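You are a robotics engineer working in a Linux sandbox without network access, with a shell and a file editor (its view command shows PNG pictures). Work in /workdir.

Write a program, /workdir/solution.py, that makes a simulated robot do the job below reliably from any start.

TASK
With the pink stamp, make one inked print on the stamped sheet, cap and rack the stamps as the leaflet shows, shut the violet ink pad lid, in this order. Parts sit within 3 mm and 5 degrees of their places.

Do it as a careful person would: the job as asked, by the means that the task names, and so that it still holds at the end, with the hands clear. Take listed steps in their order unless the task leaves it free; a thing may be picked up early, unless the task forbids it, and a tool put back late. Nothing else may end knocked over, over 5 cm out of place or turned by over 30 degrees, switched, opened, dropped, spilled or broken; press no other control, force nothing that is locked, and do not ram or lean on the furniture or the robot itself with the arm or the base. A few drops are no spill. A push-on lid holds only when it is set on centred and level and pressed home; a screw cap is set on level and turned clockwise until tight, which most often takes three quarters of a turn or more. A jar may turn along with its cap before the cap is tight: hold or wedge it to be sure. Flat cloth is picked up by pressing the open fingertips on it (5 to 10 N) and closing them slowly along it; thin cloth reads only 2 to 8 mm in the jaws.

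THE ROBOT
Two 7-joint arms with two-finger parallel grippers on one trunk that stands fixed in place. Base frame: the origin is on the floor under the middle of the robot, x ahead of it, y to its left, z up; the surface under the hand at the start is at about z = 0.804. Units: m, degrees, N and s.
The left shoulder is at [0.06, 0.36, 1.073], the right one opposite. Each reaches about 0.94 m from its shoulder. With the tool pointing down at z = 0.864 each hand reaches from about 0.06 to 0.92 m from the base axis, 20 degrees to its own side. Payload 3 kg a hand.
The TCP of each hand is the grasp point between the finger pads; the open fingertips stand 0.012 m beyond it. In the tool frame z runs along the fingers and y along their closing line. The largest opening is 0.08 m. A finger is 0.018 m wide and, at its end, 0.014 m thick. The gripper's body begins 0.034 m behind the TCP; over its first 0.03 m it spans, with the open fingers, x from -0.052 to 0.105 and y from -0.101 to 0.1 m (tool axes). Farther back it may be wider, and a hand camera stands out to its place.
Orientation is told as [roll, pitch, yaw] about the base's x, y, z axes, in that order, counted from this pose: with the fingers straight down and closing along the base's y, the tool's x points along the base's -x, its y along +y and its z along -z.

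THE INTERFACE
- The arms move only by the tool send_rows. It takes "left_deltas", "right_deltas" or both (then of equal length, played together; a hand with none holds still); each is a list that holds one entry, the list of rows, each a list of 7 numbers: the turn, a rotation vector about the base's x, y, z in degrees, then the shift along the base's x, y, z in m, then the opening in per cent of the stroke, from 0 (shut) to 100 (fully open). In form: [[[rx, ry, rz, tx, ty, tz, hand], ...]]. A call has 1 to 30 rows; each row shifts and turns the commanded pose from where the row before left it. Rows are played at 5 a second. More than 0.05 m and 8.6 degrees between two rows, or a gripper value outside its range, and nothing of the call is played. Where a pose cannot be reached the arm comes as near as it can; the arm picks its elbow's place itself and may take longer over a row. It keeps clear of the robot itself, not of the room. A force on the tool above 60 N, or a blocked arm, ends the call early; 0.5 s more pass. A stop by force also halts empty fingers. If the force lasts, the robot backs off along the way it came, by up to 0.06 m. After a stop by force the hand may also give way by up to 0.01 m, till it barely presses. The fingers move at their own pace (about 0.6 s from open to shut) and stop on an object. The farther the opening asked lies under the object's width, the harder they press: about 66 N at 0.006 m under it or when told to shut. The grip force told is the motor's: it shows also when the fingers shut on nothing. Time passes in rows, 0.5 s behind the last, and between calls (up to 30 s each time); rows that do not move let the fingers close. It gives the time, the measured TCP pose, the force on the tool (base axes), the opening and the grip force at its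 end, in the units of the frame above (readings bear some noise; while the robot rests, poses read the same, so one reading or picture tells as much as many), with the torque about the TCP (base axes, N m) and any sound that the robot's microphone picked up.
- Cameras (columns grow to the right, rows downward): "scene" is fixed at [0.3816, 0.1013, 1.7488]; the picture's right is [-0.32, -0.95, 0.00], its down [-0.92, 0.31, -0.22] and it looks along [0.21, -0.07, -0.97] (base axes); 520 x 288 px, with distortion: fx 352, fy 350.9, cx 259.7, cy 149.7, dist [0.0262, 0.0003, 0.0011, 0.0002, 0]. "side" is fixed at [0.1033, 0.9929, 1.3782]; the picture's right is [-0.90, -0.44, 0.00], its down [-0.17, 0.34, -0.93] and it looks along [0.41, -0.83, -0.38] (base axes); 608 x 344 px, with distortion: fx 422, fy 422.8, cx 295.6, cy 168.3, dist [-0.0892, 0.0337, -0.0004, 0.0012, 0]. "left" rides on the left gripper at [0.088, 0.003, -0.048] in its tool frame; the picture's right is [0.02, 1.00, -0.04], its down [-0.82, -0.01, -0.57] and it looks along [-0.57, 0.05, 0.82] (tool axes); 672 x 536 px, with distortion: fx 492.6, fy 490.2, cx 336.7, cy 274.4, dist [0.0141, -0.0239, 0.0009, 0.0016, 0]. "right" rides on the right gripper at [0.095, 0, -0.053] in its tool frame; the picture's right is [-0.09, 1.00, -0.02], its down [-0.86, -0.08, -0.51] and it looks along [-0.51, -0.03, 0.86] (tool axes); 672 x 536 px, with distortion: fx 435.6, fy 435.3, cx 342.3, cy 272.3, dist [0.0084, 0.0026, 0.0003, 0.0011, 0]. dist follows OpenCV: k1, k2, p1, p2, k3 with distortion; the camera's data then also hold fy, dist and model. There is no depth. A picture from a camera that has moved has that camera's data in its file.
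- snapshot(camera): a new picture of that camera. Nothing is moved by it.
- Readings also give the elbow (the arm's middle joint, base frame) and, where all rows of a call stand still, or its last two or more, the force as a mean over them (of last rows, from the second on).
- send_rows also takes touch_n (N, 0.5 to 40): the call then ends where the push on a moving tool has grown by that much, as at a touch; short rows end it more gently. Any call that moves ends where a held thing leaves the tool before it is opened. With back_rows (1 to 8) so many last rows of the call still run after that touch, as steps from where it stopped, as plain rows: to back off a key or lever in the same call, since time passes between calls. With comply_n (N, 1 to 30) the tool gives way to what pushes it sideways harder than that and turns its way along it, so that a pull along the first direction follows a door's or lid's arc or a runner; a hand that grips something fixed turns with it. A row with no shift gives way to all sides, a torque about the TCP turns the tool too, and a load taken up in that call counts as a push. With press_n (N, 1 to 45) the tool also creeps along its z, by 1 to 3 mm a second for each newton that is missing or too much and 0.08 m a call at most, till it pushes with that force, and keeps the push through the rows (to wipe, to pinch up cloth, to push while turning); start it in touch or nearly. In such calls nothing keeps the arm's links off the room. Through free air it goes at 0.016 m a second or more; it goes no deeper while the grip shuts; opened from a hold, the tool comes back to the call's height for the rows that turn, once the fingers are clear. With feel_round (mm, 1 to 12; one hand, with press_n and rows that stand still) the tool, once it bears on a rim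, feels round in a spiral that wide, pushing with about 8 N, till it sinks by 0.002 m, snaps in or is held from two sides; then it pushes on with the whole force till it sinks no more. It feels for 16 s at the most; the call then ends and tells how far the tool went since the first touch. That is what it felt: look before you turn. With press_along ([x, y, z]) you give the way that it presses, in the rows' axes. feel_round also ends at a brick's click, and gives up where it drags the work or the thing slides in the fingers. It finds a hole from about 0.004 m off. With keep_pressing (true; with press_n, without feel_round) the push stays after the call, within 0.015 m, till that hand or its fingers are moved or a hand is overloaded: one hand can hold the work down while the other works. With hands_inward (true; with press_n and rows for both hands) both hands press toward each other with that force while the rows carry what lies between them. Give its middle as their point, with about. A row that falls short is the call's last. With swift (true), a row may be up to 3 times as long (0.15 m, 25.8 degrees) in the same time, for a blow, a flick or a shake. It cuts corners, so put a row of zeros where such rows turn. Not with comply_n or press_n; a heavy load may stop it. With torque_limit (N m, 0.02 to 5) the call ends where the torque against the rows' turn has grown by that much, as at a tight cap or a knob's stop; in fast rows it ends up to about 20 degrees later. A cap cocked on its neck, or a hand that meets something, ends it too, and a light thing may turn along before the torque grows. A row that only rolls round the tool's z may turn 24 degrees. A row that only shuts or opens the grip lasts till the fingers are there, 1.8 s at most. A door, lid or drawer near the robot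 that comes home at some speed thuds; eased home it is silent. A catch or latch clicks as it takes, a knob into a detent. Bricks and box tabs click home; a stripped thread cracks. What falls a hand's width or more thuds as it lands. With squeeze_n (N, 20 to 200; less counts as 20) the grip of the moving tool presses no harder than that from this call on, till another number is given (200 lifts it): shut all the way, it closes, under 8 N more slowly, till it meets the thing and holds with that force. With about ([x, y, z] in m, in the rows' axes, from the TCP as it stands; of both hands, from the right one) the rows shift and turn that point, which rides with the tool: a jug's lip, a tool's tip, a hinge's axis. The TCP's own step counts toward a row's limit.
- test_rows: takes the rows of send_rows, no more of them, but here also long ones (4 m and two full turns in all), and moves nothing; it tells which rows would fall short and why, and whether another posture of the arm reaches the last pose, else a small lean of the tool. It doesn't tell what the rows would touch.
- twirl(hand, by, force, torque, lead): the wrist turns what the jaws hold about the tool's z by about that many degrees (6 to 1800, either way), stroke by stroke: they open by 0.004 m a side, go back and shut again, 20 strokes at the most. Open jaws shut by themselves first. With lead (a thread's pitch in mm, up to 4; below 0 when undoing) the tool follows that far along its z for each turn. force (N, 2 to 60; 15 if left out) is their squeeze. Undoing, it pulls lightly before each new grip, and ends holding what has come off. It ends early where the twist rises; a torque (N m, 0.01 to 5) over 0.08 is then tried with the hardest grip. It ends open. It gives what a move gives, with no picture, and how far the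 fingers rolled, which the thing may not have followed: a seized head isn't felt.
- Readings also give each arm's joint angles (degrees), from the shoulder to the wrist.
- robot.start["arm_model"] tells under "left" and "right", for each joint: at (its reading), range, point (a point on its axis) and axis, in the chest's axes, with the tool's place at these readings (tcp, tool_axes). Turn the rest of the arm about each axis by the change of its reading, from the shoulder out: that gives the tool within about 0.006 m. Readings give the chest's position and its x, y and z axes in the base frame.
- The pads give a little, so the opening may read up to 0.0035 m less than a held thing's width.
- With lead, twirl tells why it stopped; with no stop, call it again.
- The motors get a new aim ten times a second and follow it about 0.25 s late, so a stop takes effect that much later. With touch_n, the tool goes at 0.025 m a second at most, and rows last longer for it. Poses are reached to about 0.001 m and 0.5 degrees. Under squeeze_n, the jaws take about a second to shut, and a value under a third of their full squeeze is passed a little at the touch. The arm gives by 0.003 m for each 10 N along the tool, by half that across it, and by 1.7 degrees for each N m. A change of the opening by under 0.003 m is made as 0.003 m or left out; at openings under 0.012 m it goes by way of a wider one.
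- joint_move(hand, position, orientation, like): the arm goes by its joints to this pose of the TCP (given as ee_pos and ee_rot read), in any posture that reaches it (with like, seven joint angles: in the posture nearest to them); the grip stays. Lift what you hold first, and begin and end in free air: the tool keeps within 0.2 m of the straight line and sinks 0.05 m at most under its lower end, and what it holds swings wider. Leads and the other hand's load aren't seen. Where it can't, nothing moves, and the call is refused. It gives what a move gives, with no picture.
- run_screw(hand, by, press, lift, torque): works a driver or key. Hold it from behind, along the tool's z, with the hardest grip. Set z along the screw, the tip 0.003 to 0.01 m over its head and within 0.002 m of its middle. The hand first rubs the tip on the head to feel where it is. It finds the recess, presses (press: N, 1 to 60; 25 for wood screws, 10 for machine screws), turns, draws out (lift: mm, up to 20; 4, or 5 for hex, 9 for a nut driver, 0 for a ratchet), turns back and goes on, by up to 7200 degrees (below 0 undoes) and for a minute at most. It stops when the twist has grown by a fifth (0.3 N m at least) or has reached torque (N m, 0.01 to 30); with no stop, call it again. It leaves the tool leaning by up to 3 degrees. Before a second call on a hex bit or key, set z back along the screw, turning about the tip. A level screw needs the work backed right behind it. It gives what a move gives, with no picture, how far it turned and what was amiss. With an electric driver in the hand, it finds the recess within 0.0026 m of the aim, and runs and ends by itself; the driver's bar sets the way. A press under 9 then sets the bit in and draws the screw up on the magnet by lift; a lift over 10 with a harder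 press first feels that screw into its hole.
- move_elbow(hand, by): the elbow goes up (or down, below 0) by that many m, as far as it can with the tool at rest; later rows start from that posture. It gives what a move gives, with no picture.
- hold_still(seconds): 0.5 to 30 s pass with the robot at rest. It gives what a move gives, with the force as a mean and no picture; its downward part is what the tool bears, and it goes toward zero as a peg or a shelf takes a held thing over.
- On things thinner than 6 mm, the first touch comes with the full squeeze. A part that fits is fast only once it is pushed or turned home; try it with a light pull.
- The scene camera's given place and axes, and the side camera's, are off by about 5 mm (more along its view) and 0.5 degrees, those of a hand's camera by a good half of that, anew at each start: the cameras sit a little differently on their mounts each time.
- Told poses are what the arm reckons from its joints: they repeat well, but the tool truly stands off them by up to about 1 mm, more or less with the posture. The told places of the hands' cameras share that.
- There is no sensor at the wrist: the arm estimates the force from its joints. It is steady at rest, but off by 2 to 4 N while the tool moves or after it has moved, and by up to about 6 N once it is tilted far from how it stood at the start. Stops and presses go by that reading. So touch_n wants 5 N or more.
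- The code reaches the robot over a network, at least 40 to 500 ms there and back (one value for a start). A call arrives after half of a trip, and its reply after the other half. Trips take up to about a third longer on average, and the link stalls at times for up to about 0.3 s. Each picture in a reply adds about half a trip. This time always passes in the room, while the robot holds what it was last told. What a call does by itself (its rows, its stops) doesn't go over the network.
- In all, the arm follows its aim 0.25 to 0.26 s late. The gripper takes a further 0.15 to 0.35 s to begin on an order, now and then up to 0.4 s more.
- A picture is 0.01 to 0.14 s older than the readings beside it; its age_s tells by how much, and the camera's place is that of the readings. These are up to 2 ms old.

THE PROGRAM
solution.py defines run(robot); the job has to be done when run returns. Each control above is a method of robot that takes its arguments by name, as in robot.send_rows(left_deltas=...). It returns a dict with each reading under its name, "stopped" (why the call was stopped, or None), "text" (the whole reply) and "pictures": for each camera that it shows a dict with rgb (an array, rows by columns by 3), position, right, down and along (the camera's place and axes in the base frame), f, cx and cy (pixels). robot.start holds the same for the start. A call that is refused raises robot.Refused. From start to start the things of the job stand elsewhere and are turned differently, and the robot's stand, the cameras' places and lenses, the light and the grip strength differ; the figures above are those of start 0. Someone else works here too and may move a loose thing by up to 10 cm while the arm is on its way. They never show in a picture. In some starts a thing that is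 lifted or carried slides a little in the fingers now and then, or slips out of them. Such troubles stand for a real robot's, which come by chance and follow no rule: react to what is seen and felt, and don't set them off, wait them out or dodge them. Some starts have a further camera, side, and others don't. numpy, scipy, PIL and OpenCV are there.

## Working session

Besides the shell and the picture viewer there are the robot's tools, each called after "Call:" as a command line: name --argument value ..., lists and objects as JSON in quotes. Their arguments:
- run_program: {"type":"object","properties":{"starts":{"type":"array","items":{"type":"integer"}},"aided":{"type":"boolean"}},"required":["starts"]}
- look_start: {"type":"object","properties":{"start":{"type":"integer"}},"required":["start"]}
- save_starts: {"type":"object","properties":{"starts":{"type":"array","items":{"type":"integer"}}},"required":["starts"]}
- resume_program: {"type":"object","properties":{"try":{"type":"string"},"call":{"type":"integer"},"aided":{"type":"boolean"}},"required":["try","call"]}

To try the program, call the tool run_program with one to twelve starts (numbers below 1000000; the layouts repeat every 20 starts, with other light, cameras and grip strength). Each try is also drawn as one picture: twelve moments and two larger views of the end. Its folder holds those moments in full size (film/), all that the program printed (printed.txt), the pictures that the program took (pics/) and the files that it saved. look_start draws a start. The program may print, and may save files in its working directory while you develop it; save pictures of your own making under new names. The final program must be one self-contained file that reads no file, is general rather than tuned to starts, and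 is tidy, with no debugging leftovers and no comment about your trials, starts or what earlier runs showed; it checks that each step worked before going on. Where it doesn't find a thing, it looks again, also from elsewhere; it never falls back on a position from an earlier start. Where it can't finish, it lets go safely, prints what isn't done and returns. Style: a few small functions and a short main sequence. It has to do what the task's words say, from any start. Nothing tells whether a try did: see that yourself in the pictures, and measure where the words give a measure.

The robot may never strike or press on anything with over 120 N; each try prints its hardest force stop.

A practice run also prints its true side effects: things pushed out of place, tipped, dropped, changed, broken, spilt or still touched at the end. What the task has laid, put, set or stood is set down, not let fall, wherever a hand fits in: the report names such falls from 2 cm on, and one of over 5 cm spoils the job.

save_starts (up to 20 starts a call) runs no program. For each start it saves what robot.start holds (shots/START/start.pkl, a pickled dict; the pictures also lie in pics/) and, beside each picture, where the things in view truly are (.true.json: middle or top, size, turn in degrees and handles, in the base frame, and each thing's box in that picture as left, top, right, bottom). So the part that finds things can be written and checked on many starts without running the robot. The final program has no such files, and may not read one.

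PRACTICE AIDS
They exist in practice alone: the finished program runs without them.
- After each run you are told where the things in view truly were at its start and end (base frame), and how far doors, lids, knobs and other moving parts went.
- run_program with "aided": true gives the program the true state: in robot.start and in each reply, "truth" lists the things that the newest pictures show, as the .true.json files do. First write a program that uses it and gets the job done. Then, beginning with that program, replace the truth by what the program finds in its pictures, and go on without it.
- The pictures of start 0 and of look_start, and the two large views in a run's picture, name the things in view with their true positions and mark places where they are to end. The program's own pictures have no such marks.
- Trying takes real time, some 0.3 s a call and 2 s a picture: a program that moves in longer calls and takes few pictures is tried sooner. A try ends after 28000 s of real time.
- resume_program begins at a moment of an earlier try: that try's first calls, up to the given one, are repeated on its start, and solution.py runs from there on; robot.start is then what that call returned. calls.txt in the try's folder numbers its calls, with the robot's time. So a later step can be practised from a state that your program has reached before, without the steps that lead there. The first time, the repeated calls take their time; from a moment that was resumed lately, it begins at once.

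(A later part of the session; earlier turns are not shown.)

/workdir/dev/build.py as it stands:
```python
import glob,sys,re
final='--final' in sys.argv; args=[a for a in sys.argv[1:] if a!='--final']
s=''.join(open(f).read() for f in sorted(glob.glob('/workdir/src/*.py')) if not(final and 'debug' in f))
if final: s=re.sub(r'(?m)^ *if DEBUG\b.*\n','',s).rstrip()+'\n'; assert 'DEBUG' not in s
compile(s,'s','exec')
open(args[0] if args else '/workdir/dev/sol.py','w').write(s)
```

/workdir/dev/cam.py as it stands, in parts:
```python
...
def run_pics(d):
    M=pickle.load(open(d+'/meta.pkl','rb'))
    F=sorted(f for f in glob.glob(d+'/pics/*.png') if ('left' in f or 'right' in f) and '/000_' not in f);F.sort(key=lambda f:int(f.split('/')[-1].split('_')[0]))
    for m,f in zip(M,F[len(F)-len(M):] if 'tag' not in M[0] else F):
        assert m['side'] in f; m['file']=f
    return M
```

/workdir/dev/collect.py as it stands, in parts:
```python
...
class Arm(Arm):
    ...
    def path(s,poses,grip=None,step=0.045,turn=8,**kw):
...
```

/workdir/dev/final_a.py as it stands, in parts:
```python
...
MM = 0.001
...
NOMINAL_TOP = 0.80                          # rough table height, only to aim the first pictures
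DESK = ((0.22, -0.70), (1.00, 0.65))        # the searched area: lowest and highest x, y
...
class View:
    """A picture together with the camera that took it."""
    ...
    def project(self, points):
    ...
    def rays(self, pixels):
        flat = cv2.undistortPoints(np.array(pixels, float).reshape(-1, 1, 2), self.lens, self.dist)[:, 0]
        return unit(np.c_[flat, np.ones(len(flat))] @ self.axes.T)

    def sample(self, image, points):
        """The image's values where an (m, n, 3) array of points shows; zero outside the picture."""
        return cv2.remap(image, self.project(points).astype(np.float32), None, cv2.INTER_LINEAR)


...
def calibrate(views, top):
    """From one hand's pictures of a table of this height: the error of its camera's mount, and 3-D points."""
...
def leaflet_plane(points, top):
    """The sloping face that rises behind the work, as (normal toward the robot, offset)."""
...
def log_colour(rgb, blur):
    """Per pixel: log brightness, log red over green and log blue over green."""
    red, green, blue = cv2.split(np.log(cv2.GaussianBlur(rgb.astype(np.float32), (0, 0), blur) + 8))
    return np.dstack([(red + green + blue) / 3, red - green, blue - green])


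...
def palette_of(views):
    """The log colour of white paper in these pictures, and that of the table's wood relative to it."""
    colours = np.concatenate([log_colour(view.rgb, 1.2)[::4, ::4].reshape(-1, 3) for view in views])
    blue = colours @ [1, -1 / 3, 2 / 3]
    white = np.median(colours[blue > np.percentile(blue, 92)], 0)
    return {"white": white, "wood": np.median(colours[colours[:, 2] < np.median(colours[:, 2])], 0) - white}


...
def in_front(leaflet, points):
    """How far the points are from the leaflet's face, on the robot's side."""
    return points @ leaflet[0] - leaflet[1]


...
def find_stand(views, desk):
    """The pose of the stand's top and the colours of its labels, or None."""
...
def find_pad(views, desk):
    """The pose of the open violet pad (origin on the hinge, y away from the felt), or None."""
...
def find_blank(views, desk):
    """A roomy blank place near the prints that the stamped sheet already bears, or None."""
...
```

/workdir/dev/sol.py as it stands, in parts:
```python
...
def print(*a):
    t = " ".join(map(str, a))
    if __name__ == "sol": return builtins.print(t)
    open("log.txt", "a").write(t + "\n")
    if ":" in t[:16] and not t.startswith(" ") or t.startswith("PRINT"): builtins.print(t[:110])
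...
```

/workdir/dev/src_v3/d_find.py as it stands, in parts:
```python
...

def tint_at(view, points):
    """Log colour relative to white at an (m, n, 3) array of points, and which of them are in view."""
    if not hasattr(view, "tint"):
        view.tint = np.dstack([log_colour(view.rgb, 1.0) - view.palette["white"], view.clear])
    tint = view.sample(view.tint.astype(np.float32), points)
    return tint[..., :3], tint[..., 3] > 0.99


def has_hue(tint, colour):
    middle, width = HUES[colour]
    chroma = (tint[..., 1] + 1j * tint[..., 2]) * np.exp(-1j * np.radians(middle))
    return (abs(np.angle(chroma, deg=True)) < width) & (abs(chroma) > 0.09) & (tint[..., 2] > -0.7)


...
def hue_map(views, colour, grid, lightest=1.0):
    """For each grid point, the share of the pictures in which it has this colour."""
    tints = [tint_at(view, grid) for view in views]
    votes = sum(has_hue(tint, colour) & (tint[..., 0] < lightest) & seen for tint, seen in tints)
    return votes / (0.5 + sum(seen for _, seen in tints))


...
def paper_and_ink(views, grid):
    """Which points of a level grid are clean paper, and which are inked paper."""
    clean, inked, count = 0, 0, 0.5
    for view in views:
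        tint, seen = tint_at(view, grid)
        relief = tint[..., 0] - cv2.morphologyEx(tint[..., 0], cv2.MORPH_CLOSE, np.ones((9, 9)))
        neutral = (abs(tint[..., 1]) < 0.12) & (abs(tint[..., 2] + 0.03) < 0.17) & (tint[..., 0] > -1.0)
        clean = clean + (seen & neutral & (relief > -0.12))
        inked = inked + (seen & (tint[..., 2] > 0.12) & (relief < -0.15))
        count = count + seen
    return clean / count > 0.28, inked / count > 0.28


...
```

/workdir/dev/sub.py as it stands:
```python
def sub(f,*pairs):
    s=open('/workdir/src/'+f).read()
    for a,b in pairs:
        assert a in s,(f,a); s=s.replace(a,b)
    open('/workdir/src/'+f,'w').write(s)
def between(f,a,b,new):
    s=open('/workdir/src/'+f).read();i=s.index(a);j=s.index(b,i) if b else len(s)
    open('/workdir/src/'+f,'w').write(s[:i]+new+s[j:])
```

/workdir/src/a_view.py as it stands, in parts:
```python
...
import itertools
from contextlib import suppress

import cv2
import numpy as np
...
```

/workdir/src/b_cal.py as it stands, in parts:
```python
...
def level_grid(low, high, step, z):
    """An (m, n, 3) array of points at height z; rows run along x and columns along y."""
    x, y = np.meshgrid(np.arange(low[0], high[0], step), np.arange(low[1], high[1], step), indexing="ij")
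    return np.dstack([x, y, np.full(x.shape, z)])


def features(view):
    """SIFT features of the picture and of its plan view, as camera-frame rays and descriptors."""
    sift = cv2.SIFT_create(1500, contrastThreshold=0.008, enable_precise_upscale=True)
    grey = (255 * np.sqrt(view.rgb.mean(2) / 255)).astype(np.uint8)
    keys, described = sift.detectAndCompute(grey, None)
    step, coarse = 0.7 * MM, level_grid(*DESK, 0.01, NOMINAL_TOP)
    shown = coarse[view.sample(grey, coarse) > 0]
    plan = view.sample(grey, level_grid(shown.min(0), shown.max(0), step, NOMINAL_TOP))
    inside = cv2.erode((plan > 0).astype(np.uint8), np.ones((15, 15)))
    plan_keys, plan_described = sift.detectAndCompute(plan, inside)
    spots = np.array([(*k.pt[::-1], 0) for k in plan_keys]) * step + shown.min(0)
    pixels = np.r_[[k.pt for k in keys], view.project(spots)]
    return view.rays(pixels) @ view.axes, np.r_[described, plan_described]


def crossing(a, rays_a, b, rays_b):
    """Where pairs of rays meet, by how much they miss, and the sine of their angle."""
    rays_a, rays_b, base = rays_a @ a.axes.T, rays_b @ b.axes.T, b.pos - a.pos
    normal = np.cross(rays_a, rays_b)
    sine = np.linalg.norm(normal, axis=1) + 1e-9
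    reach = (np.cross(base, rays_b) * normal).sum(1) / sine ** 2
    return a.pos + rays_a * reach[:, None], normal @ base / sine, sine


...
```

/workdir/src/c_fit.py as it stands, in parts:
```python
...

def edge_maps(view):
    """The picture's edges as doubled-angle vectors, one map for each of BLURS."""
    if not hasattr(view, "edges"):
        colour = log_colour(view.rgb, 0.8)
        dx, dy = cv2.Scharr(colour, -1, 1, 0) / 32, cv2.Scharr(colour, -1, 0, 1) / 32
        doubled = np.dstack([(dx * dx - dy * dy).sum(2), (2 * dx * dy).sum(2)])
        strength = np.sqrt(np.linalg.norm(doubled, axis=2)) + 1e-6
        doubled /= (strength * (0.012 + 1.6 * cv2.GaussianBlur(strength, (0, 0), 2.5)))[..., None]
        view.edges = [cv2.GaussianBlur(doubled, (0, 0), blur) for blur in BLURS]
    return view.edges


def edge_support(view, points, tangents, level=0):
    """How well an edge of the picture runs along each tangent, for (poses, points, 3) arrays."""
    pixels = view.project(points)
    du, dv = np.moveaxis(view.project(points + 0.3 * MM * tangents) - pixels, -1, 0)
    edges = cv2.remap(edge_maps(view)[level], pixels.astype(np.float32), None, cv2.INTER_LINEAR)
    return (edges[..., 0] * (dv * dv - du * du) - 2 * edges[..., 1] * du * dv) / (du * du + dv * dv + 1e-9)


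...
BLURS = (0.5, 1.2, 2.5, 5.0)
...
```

```bash
cd /workdir && cp -r src dev/src_v4 && cat dev/sub.py && ls src && python - <<'E'
import sys;sys.path.insert(0,'dev')
from sub import *
import glob
a=[f for f in glob.glob('src/a_*.py')][0].split('/')[1]
sub(a,('''        return cv2.remap(image, self.project(points).astype(np.float32), None, cv2.INTER_LINEAR)
''','''        return np.concatenate([cv2.remap(image, self.project(strip).astype(np.float32), None, cv2.INTER_LINEAR)
                               for strip in np.array_split(points, 1 + len(points) // 30)])
'''))
s=open('src/b_cal.py').read()
i=s.index('def features(view)');j=s.index('def crossing')
s=s[:i]+'''def features(view):
    """SIFT features of the picture and of its plan view, as camera-frame rays and descriptors."""
    sift = cv2.SIFT_create(1500, contrastThreshold=0.008, enable_precise_upscale=True)
    grey = (255 * np.sqrt(view.rgb.mean(2) / 255)).astype(np.uint8)
    keys, described = sift.detectAndCompute(grey, None)
    pixels = np.array([key.pt for key in keys])
    step, coarse = 0.7 * MM, level_grid(*DESK, 0.01, NOMINAL_TOP)
    shown = coarse[view.sample(grey, coarse) > 0]
    plan = view.sample(grey, level_grid(shown.min(0), shown.max(0), step, NOMINAL_TOP))
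    for row in range(0, len(plan) - 60, 180):   # overlapping strips keep SIFT's pyramids small
        inside = cv2.erode((plan[row:row + 240] > 0).astype(np.uint8), np.ones((15, 15)))
        inside[:30] = inside[210:] = 0
        keys, more = sift.detectAndCompute(plan[row:row + 240], inside)
        if keys:
            spots = np.array([(row + key.pt[1], key.pt[0], 0) for key in keys]) * step + shown.min(0)
            pixels, described = np.r_[pixels, view.project(spots)], np.r_[described, more]
    return view.rays(pixels) @ view.axes, described


'''+s[j:]
old='''    x, y = np.meshgrid(np.arange(low[0], high[0], step), np.arange(low[1], high[1], step), indexing="ij")
    return np.dstack([x, y, np.full(x.shape, z)])
'''
new='''    x, y = np.arange(low[0], high[0], step), np.arange(low[1], high[1], step)
    return np.dstack(np.broadcast_arrays(x[:, None], y, z))
'''
assert old in s
open('src/b_cal.py','w').write(s.replace(old,new))
sub('d_find.py',('''    tints = [tint_at(view, grid) for view in views]
    votes = sum(has_hue(tint, colour) & (tint[..., 0] < lightest) & seen for tint, seen in tints)
    return votes / (0.5 + sum(seen for _, seen in tints))
''','''    votes, count = 0, 0.5
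    for view in views:
        tint, seen = tint_at(view, grid)
        votes += seen & has_hue(tint, colour) & (tint[..., 0] < lightest)
        count += seen
    return votes / count
'''),('''        clean = clean + (seen & neutral & (relief > -0.12))
        inked = inked + (seen & (tint[..., 2] > 0.12) & (relief < -0.15))
        count = count + seen
''','''        clean += seen & neutral & (relief > -0.12)
        inked += seen & (tint[..., 2] > 0.12) & (relief < -0.15)
        count += seen
'''))
E
python dev/build.py --final dev/final_b.py; python dev/mem.py dev/final_b.py '043_start220'
```

```text
def sub(f,*pairs):
    s=open('/workdir/src/'+f).read()
    for a,b in pairs:
        assert a in s,(f,a); s=s.replace(a,b)
    open('/workdir/src/'+f,'w').write(s)
def between(f,a,b,new):
    s=open('/workdir/src/'+f).read();i=s.index(a);j=s.index(b,i) if b else len(s)
    open('/workdir/src/'+f,'w').write(s[:i]+new+s[j:])
a_view.py
b_cal.py
c_fit.py
d_find.py
e_hand.py
f_job.py
z_debug.py
import         peak   90 now   90  cpu 0.4
anon 42
views          peak  121 now  111  cpu 0.1
bare           peak  123 now  119  cpu 0.0
[ 2.11  0.98 -1.86 -2.07  3.46 -0.75] 1184
calibrate      peak  232 now  212  cpu 3.4
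views          peak  212 now  212  cpu 0.1
bare           peak  212 now  212  cpu 0.0
[1.13 1.98 1.75 2.34 3.41 2.57] 842
calibrate      peak  229 now  209  cpu 4.8
(array([-0.86368112, -0.02649838,  0.50334159]), np.float64(-0.266342331143649))
leaflet        peak  210 now  210  cpu 0.0
[0.69851153 0.0958129  0.82738991]
stand          peak  298 now  298  cpu 1.8
[ 0.61224015 -0.11513065  0.81283394]
pad            peak  354 now  318  cpu 0.7
[ 0.579   -0.268    0.80435]
blank          peak  406 now  350  cpu 0.5
(array([0.61421105, 0.03098213, 0.82083055]), Rotation.from_matrix(array([[1., 0., 0.],
                            [0., 1., 0.],
                            [0., 0., 1.]])))
standing       peak  350 now  350  cpu 0.4
tumbled        peak  350 now  350  cpu 2.2
```

```bash
cd /workdir && python - <<'E'
import sys;sys.path.insert(0,'dev')
from sub import *
sub('b_cal.py',('''    return np.dstack(np.broadcast_arrays(x[:, None], y, z))
''','''    return np.stack(np.broadcast_arrays(x[:, None], y, z), -1, dtype=np.float32)
'''))
sub('d_find.py',('''        view.tint = np.dstack([log_colour(view.rgb, 1.0) - view.palette["white"], view.clear])
    tint = view.sample(view.tint.astype(np.float32), points)
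''','''        view.tint = np.dstack([log_colour(view.rgb, 1.0) - view.palette["white"], view.clear]).astype(np.float32)
    tint = view.sample(view.tint, points)
'''))
E
python dev/build.py --final dev/final_b.py; python dev/mem.py dev/final_b.py '043_start220' | grep peak
cat > dev/mem2.py <<'E'
import tracemalloc,sys
src=open('/workdir/dev/mem.py').read().replace("def mark(tag):","def mark(tag):\n    import tracemalloc as t;print('   py',[x>>20 for x in t.get_traced_memory()],end=' ');t.reset_peak()")
tracemalloc.start();exec(src)
E
python dev/mem2.py dev/final_b.py '043_start220' | grep peak
```

```text
import         peak   90 now   90  cpu 0.4
views          peak  120 now  112  cpu 0.1
bare           peak  123 now  119  cpu 0.0
calibrate      peak  233 now  212  cpu 3.3
views          peak  212 now  212  cpu 0.1
bare           peak  212 now  212  cpu 0.0
calibrate      peak  231 now  212  cpu 4.9
leaflet        peak  213 now  213  cpu 0.0
stand          peak  291 now  291  cpu 1.8
pad            peak  342 now  322  cpu 0.8
blank          peak  398 now  342  cpu 0.5
standing       peak  352 now  352  cpu 0.4
tumbled        peak  352 now  352  cpu 2.3
   py [29, 29] import         peak  114 now  114  cpu 1.1
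   py [42, 55] views          peak  146 now  137  cpu 0.1
   py [47, 55] bare           peak  147 now  143  cpu 0.0
   py [48, 77] calibrate      peak  258 now  237  cpu 4.2
   py [60, 73] views          peak  237 now  237  cpu 0.1
   py [65, 72] bare           peak  237 now  237  cpu 0.0
   py [65, 90] calibrate      peak  259 now  237  cpu 5.7
   py [65, 65] leaflet        peak  238 now  238  cpu 0.1
   py [142, 197] stand          peak  322 now  322  cpu 2.0
   py [186, 232] pad            peak  366 now  355  cpu 0.8
   py [186, 280] blank          peak  411 now  355  cpu 0.5
   py [186, 236] standing       peak  367 now  367  cpu 0.7
   py [186, 236] tumbled        peak  367 now  367  cpu 3.7
```

```bash
cd /workdir && python - <<'E'
import sys;sys.path.insert(0,'dev')
from sub import *
sub('a_view.py',('from contextlib import suppress\n','from contextlib import suppress\nfrom functools import lru_cache\n'))
between('c_fit.py','def edge_maps(view):','def edge_support','''@lru_cache(4)
def edge_maps(view):
    """The picture's edges as doubled-angle vectors, one map for each of BLURS."""
    colour = log_colour(view.rgb, 0.8)
    dx, dy = cv2.Scharr(colour, -1, 1, 0) / 32, cv2.Scharr(colour, -1, 0, 1) / 32
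    doubled = np.dstack([(dx * dx - dy * dy).sum(2), (2 * dx * dy).sum(2)])
    strength = np.sqrt(np.linalg.norm(doubled, axis=2)) + 1e-6
    doubled /= (strength * (0.012 + 1.6 * cv2.GaussianBlur(strength, (0, 0), 2.5)))[..., None]
    return [cv2.GaussianBlur(doubled, (0, 0), blur) for blur in BLURS]


''')
between('d_find.py','def tint_at(view, points):','def has_hue','''@lru_cache(2)
def tint_map(view):
    return np.dstack([log_colour(view.rgb, 1.0) - view.palette["white"], view.clear]).astype(np.float32)


def tint_at(view, points):
    """Log colour relative to white at an (m, n, 3) array of points, and which of them are in view."""
    tint = view.sample(tint_map(view), points)
    return tint[..., :3], tint[..., 3] > 0.99


''')
E
python dev/build.py --final dev/final_b.py; python dev/lint.py dev/final_b.py | tail -3; awk 'length>120' dev/final_b.py; python dev/mem.py dev/final_b.py '043_start220'; grep -n "\.tint\|\.edges" dev/final_b.py
```

```text
unused attrs set()
__call__ unused ['view', 'pose'] undefined [] shadows set()
152 functions; longest [(17, 'rack_stamp'), (19, 'survey'), (20, 'close_on'), (22, 'calibrate'), (25, 'fit')]
import         peak   90 now   90  cpu 0.4
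anon 42
views          peak  121 now  112  cpu 0.1
bare           peak  123 now  119  cpu 0.0
[ 2.09  1.01 -1.87 -2.01  3.52 -0.77] 1191
calibrate      peak  227 now  212  cpu 3.3
views          peak  212 now  212  cpu 0.1
bare           peak  212 now  212  cpu 0.0
[1.16 1.99 1.69 2.4  3.31 2.61] 843
calibrate      peak  230 now  209  cpu 4.9
(array([-0.86367119, -0.02629631,  0.50336922]), np.float64(-0.26630879549526315))
leaflet        peak  210 now  210  cpu 0.0
[0.69850242 0.09582679 0.82739294]
stand          peak  255 now  240  cpu 1.8
[ 0.6122398  -0.11513106  0.8128454 ]
pad            peak  298 now  252  cpu 0.8
[ 0.579   -0.269    0.80435]
blank          peak  329 now  313  cpu 0.6
(array([0.61420376, 0.03098288, 0.82084623]), Rotation.from_matrix(array([[1., 0., 0.],
                            [0., 1., 0.],
                            [0., 0., 1.]])))
standing       peak  313 now  264  cpu 0.4
tumbled        peak  264 now  264  cpu 2.3
```

```bash
cd /workdir && cat > dev/cmp.py <<'E'
"""survey results of two builds on the same pictures"""
import sys,glob,json,pickle,importlib.util,numpy as np,cv2
def mod(p):
    spec=importlib.util.spec_from_file_location('s',p);S=importlib.util.module_from_spec(spec);spec.loader.exec_module(S);return S
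A,B=mod('dev/final_a.py'),mod('dev/final_b.py')
def load(f): return dict(json.load(open(f[:-4]+'.json')),rgb=cv2.imread(f)[:,:,::-1])
class D: pad=None
def go(S,run):
    M=pickle.load(open(run+'/meta.pkl','rb'))
    F=[f for f in sorted(glob.glob(run+'/pics/*.png')) if not f.split('/')[-1].startswith('000')]
    d=D();d.top=M[12]['top'];V=[];P=[];ms=[]
    for k in (0,5):
        own=[S.View(load(f)) for f in F[k:k+5]];pal=S.palette_of(own)
        for v in own:v.palette=pal
        m,p=S.calibrate(own,d.top);V+=own;P+=[p];ms+=[m]
    d.leaflet=S.leaflet_plane(np.concatenate(P),d.top)
    d.stand,d.labels=S.find_stand(V,d);d.pad=S.find_pad(V,d)
    return np.array(ms),[len(p) for p in P],S.in_front(d.leaflet,d.stand[0]),d.stand[0],d.pad[0],S.find_blank(V,d)
runs=sorted(glob.glob('runs/038_*')+glob.glob('runs/042_*')+glob.glob('runs/043_*'))
runs=[r for r in runs if r not in('runs/042_start217','runs/042_start206')]
for run in runs[int(sys.argv[1])::2]:
    try:
        a,b=go(A,run),go(B,run);f=lambda x:round(float(abs(x).max())*1e3,2)
        print(run[5:],'mount',f((a[0]-b[0])[:,:3]),f((a[0]-b[0])[:,3:]),a[1],b[1],'leaf',f(a[2]-b[2]),'stand',f(a[3]-b[3]),'pad',f(a[4]-b[4]),'blank',f(a[5]-b[5]),flush=True)
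    except Exception as e: print(run,repr(e),flush=True)
E
(OMP_NUM_THREADS=1 python dev/cmp.py 0 > /tmp/c0.txt 2>&1 &  OMP_NUM_THREADS=1 python dev/cmp.py 1 > /tmp/c1.txt 2>&1; wait); sort /tmp/c0.txt /tmp/c1.txt
```

```text
038_start200 mount 0.23 0.55 [851, 778] [927, 945] leaf 0.13 stand 0.03 pad 0.08 blank 0.0
038_start201 mount 0.1 0.13 [1739, 740] [2018, 761] leaf 0.25 stand 0.06 pad 0.03 blank 0.0
038_start202 mount 0.31 0.49 [558, 940] [628, 918] leaf 0.34 stand 0.12 pad 0.13 blank 0.0
038_start203 mount 0.17 0.4 [881, 1093] [1021, 1143] leaf 0.07 stand 0.02 pad 0.05 blank 0.0
038_start204 mount 0.08 0.23 [1428, 541] [1437, 620] leaf 0.03 stand 0.04 pad 0.09 blank 0.0
038_start205 mount 0.11 0.32 [737, 645] [768, 721] leaf 0.33 stand 0.07 pad 0.04 blank 42.0
038_start206 mount 0.08 0.15 [946, 1253] [1081, 1462] leaf 0.65 stand 0.03 pad 0.03 blank 0.0
038_start207 mount 0.07 0.26 [1175, 852] [1199, 879] leaf 0.22 stand 0.04 pad 0.05 blank 0.0
038_start208 mount 0.09 0.18 [1310, 751] [1433, 800] leaf 0.07 stand 0.09 pad 0.08 blank 0.0
038_start209 mount 0.2 0.28 [1315, 869] [1467, 910] leaf 0.15 stand 0.04 pad 0.05 blank 0.0
042_start210 mount 0.17 0.52 [793, 1095] [894, 1191] leaf 0.06 stand 0.08 pad 0.02 blank 0.0
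042_start211 mount 0.39 0.46 [726, 447] [844, 488] leaf 0.04 stand 0.22 pad 0.05 blank 0.0
042_start212 mount 0.18 0.23 [859, 1097] [991, 1160] leaf 0.13 stand 0.05 pad 0.06 blank 0.0
042_start213 mount 0.21 0.38 [498, 1276] [722, 1245] leaf 0.05 stand 0.17 pad 0.11 blank 0.0
042_start214 mount 0.17 0.37 [1365, 1017] [1542, 1162] leaf 0.08 stand 0.02 pad 0.02 blank 0.0
042_start215 mount 0.19 0.27 [612, 1169] [693, 1216] leaf 0.16 stand 0.02 pad 0.03 blank 3.0
042_start216 mount 0.3 0.5 [1092, 822] [1418, 955] leaf 0.01 stand 0.14 pad 0.13 blank 0.0
042_start218 mount 0.23 0.43 [1157, 625] [1369, 690] leaf 0.06 stand 0.03 pad 0.03 blank 0.0
042_start219 mount 0.13 0.26 [986, 1387] [1297, 1582] leaf 0.16 stand 0.04 pad 0.01 blank 0.0
043_start217 mount 0.21 0.31 [740, 487] [872, 611] leaf 0.05 stand 0.11 pad 0.08 blank 38.0
043_start220 mount 0.22 0.26 [1030, 755] [1191, 843] leaf 0.08 stand 0.06 pad 0.04 blank 1.0
043_start221 mount 0.13 0.14 [1689, 1739] [1991, 2020] leaf 0.16 stand 0.05 pad 0.04 blank 1.0
043_start222 mount 0.14 0.32 [377, 1222] [411, 1154] leaf 0.24 stand 0.1 pad 0.09 blank 0.0
043_start223 mount 0.65 0.65 [724, 826] [849, 953] leaf 0.36 stand 0.61 pad 0.29 blank 1.0
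043_start224 mount 0.11 0.24 [1320, 1076] [1695, 1055] leaf 0.13 stand 0.07 pad 0.09 blank 1.0
043_start225 mount 0.08 0.14 [916, 1091] [1127, 1077] leaf 0.07 stand 0.01 pad 0.05 blank 0.0
043_start226 mount 0.1 0.19 [1326, 918] [1534, 1060] leaf 0.03 stand 0.03 pad 0.0 blank 0.0
043_start227 mount 0.26 0.27 [1064, 527] [1173, 584] leaf 0.19 stand 0.09 pad 0.09 blank 0.0
043_start228 mount 0.24 0.33 [1029, 1222] [1241, 1277] leaf 0.07 stand 0.01 pad 0.12 blank 0.0
```

```bash
cd /workdir && cp dev/final_b.py solution.py && cat > dev/prints.py <<'E'
"""first and last close picture of the place of the print"""
import sys,glob,json,cv2,numpy as np
ims=[]
for run in sorted(glob.glob('/workdir/runs/'+sys.argv[1]+'_*')):
    F=[f for f in sorted(glob.glob(run+'/pics/*.png')) if not f.split('/')[-1].startswith('000')][10:]
    J=[json.load(open(f[:-4]+'.json')) for f in F]
    if not F: continue
    P=np.array([j['position'] for j in J]);A=np.array([j['along'] for j in J])
    level=next((i for i,a in enumerate(A) if a[2]>-.5),len(F))
    # hover, gauge, check: the check repeats the hover's place two pictures later
    c=[i for i in range(2,level) if np.linalg.norm(P[i]-P[i-2])<.015 and P[i-1,2]<P[i,2]-.03 and np.linalg.norm((P[i]-P[i-1])[:2])<.02]
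    print(run[-8:],c)
    for i in c[:2]:
        pair=[]
        for k in (i-2,i):
            im=cv2.imread(F[k])[::-1,::-1][170:,130:540];im=(255*(im/255.)**.8).astype(np.uint8);im=cv2.resize(im,(250,223),interpolation=cv2.INTER_AREA)
            cv2.putText(im,run[-3:]+(' before' if k<i else ' after'),(3,14),0,.5,(0,0,255));pair.append(im)
        ims.append(np.hstack(pair))
while len(ims)%3: ims.append(ims[0]*0)
cv2.imwrite('/workdir/v/a.png',np.vstack([np.hstack(ims[i:i+3]) for i in range(0,len(ims),3)]))
E
python dev/prints.py 044
```

```text
start229 [8]
start230 []
start231 [9]
start232 [8]
start234 [8]
start235 [9]
start236 [8]
start237 []
start238 []
```

View /workdir/v/a.png

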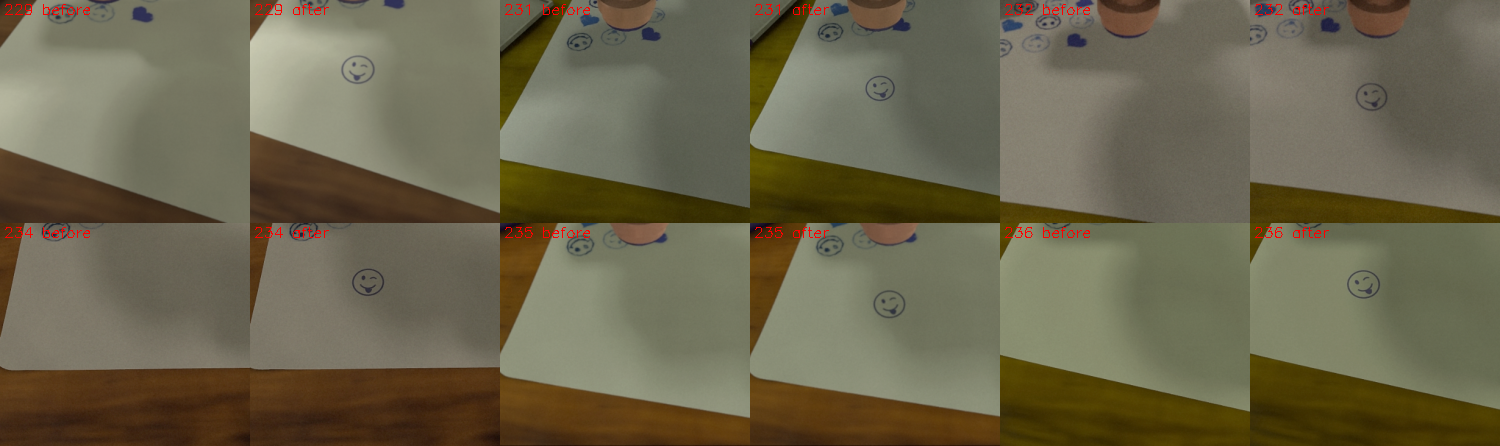

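```bash
cd /workdir && python - <<'E'
p='dev/prints.py';s=open(p).read()
s=s.replace("np.linalg.norm(P[i]-P[i-2])<.015 and P[i-1,2]<P[i,2]-.03 and np.linalg.norm((P[i]-P[i-1])[:2])<.02]","np.linalg.norm(P[i]-P[i-2])<.045 and P[i-1,2]<min(P[i,2],P[i-2,2])-.03 and np.linalg.norm((P[i-2]-P[i-1])[:2])<.012]")
open(p,'w').write(s)
E
python dev/prints.py 044
```

```text
start229 [8]
start230 [8]
start231 [9]
start232 [8]
start234 [8]
start235 [9]
start236 [8]
start237 [3, 8]
start238 [3, 8]
```

View /workdir/v/a.png

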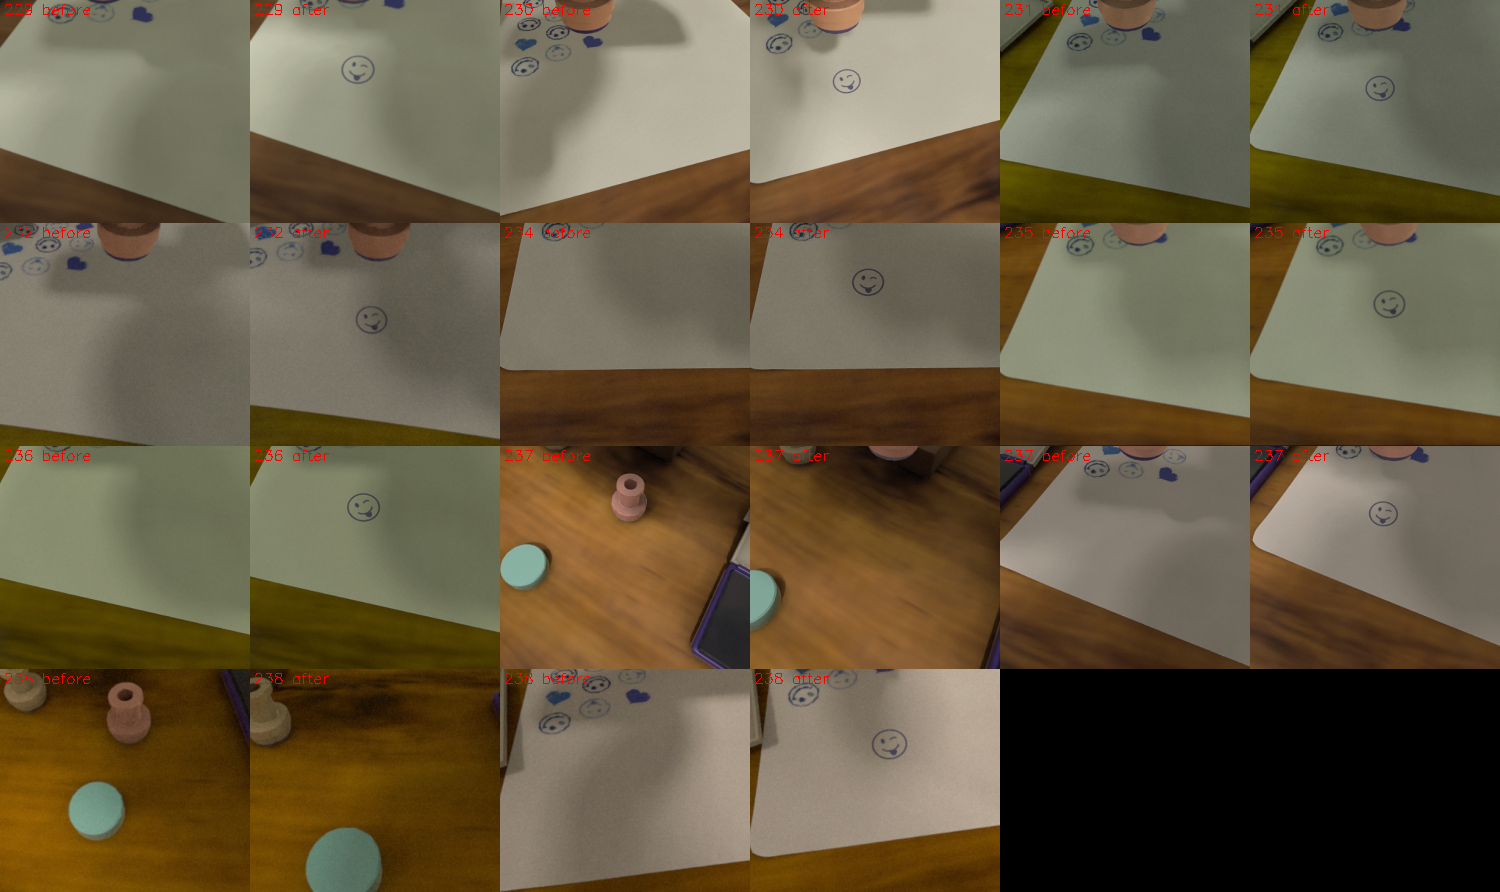

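Call:
run_program --starts '[233]'

```text
start 233: the program ran to its end; ended at 640 s after 405 calls; force stops 0; side effects: none; picture: runs/045_start233/film.png
truly, at the start (base frame, m): pink stamp middle [0.624, -0.156, 0.824], turned -77.0 degrees; stamped sheet middle [0.579, -0.451, 0.809], its own corners [[0.506, -0.326, 0.811], [0.455, -0.532, 0.809], [0.654, -0.579, 0.812], [0.701, -0.369, 0.809]], 100% lying open; wooden stamp stand middle [0.722, -0.142, 0.82], turned -106.0 degrees; teal stamp middle [0.644, -0.042, 0.824], turned 75.0 degrees; cream stamp middle [0.652, -0.108, 0.824], turned 90.0 degrees; pink stamp cap middle [0.587, -0.046, 0.814], turned -97.0 degrees; teal stamp cap middle [0.561, -0.141, 0.814], turned -95.0 degrees; cream stamp cap middle [0.601, 0.001, 0.814], turned -95.0 degrees; violet ink pad lid middle [0.608, -0.274, 0.82], turned to 169.6 degrees (shut 0.0, open 178.0); blank white sheet middle [0.696, 0.212, 0.809], its own corners [[0.639, 0.327, 0.811], [0.608, 0.12, 0.812], [0.754, 0.098, 0.809], [0.785, 0.305, 0.809]], 100% lying open; red ink pad lid middle [0.833, 0.189, 0.82], turned to -0.0 degrees (shut 0.0, open 178.0); red ink pad middle [0.832, 0.189, 0.814], turned -152.0 degrees; violet ink pad middle [0.559, -0.239, 0.814], turned -126.0 degrees; stamp stand leaflet middle [0.871, -0.283, 0.939], turned -107.0 degrees; yellow slip middle [0.718, 0.443, 0.809], its own corners [[0.687, 0.528, 0.811], [0.648, 0.385, 0.809], [0.749, 0.358, 0.812], [0.789, 0.5, 0.809]], 100% lying open; sponge middle [0.979, 0.193, 0.825]
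truly, at the end (base frame, m): pink stamp middle [0.747, -0.1, 0.843], turned -75.0 degrees; stamped sheet middle [0.579, -0.451, 0.809], its own corners [[0.506, -0.326, 0.811], [0.455, -0.532, 0.809], [0.654, -0.579, 0.812], [0.701, -0.369, 0.809]], 100% lying open; wooden stamp stand middle [0.722, -0.142, 0.82], turned -106.0 degrees; teal stamp middle [0.734, -0.145, 0.843], turned 70.0 degrees; cream stamp middle [0.719, -0.192, 0.843], turned 115.0 degrees; pink stamp cap middle [0.747, -0.1, 0.829], turned -32.0 degrees; teal stamp cap middle [0.734, -0.145, 0.829], turned -8.0 degrees; cream stamp cap middle [0.719, -0.192, 0.829], turned -6.0 degrees; violet ink pad lid middle [0.564, -0.248, 0.82], turned to -0.0 degrees (shut 0.0, open 178.0); violet ink pad middle [0.564, -0.249, 0.814], turned -127.0 degrees; yellow slip middle [0.718, 0.443, 0.809], its own corners [[0.687, 0.528, 0.811], [0.648, 0.385, 0.809], [0.749, 0.358, 0.812], [0.789, 0.5, 0.809]], 100% lying open; blank white sheet middle [0.696, 0.212, 0.809], its own corners [[0.639, 0.327, 0.811], [0.608, 0.12, 0.812], [0.754, 0.098, 0.809], [0.785, 0.305, 0.809]], 100% lying open; red ink pad lid middle [0.833, 0.189, 0.82], turned to -0.0 degrees (shut 0.0, open 178.0); red ink pad middle [0.832, 0.189, 0.814], turned -152.0 degrees; desk lamp middle [0.934, 0.419, 1.036], turned -102.0 degrees; stamp stand leaflet middle [0.871, -0.283, 0.939], turned -107.0 degrees
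truly, parts that move: violet ink pad lid turns from 0 (shut) to 178 (open) degrees: 169.6 at the start, -0 to 173.4 on the way, -0 at the end; red ink pad lid turns from 0 (shut) to 178 (open) degrees: -0 at the start, -0 to -0 on the way, -0 at the end
```

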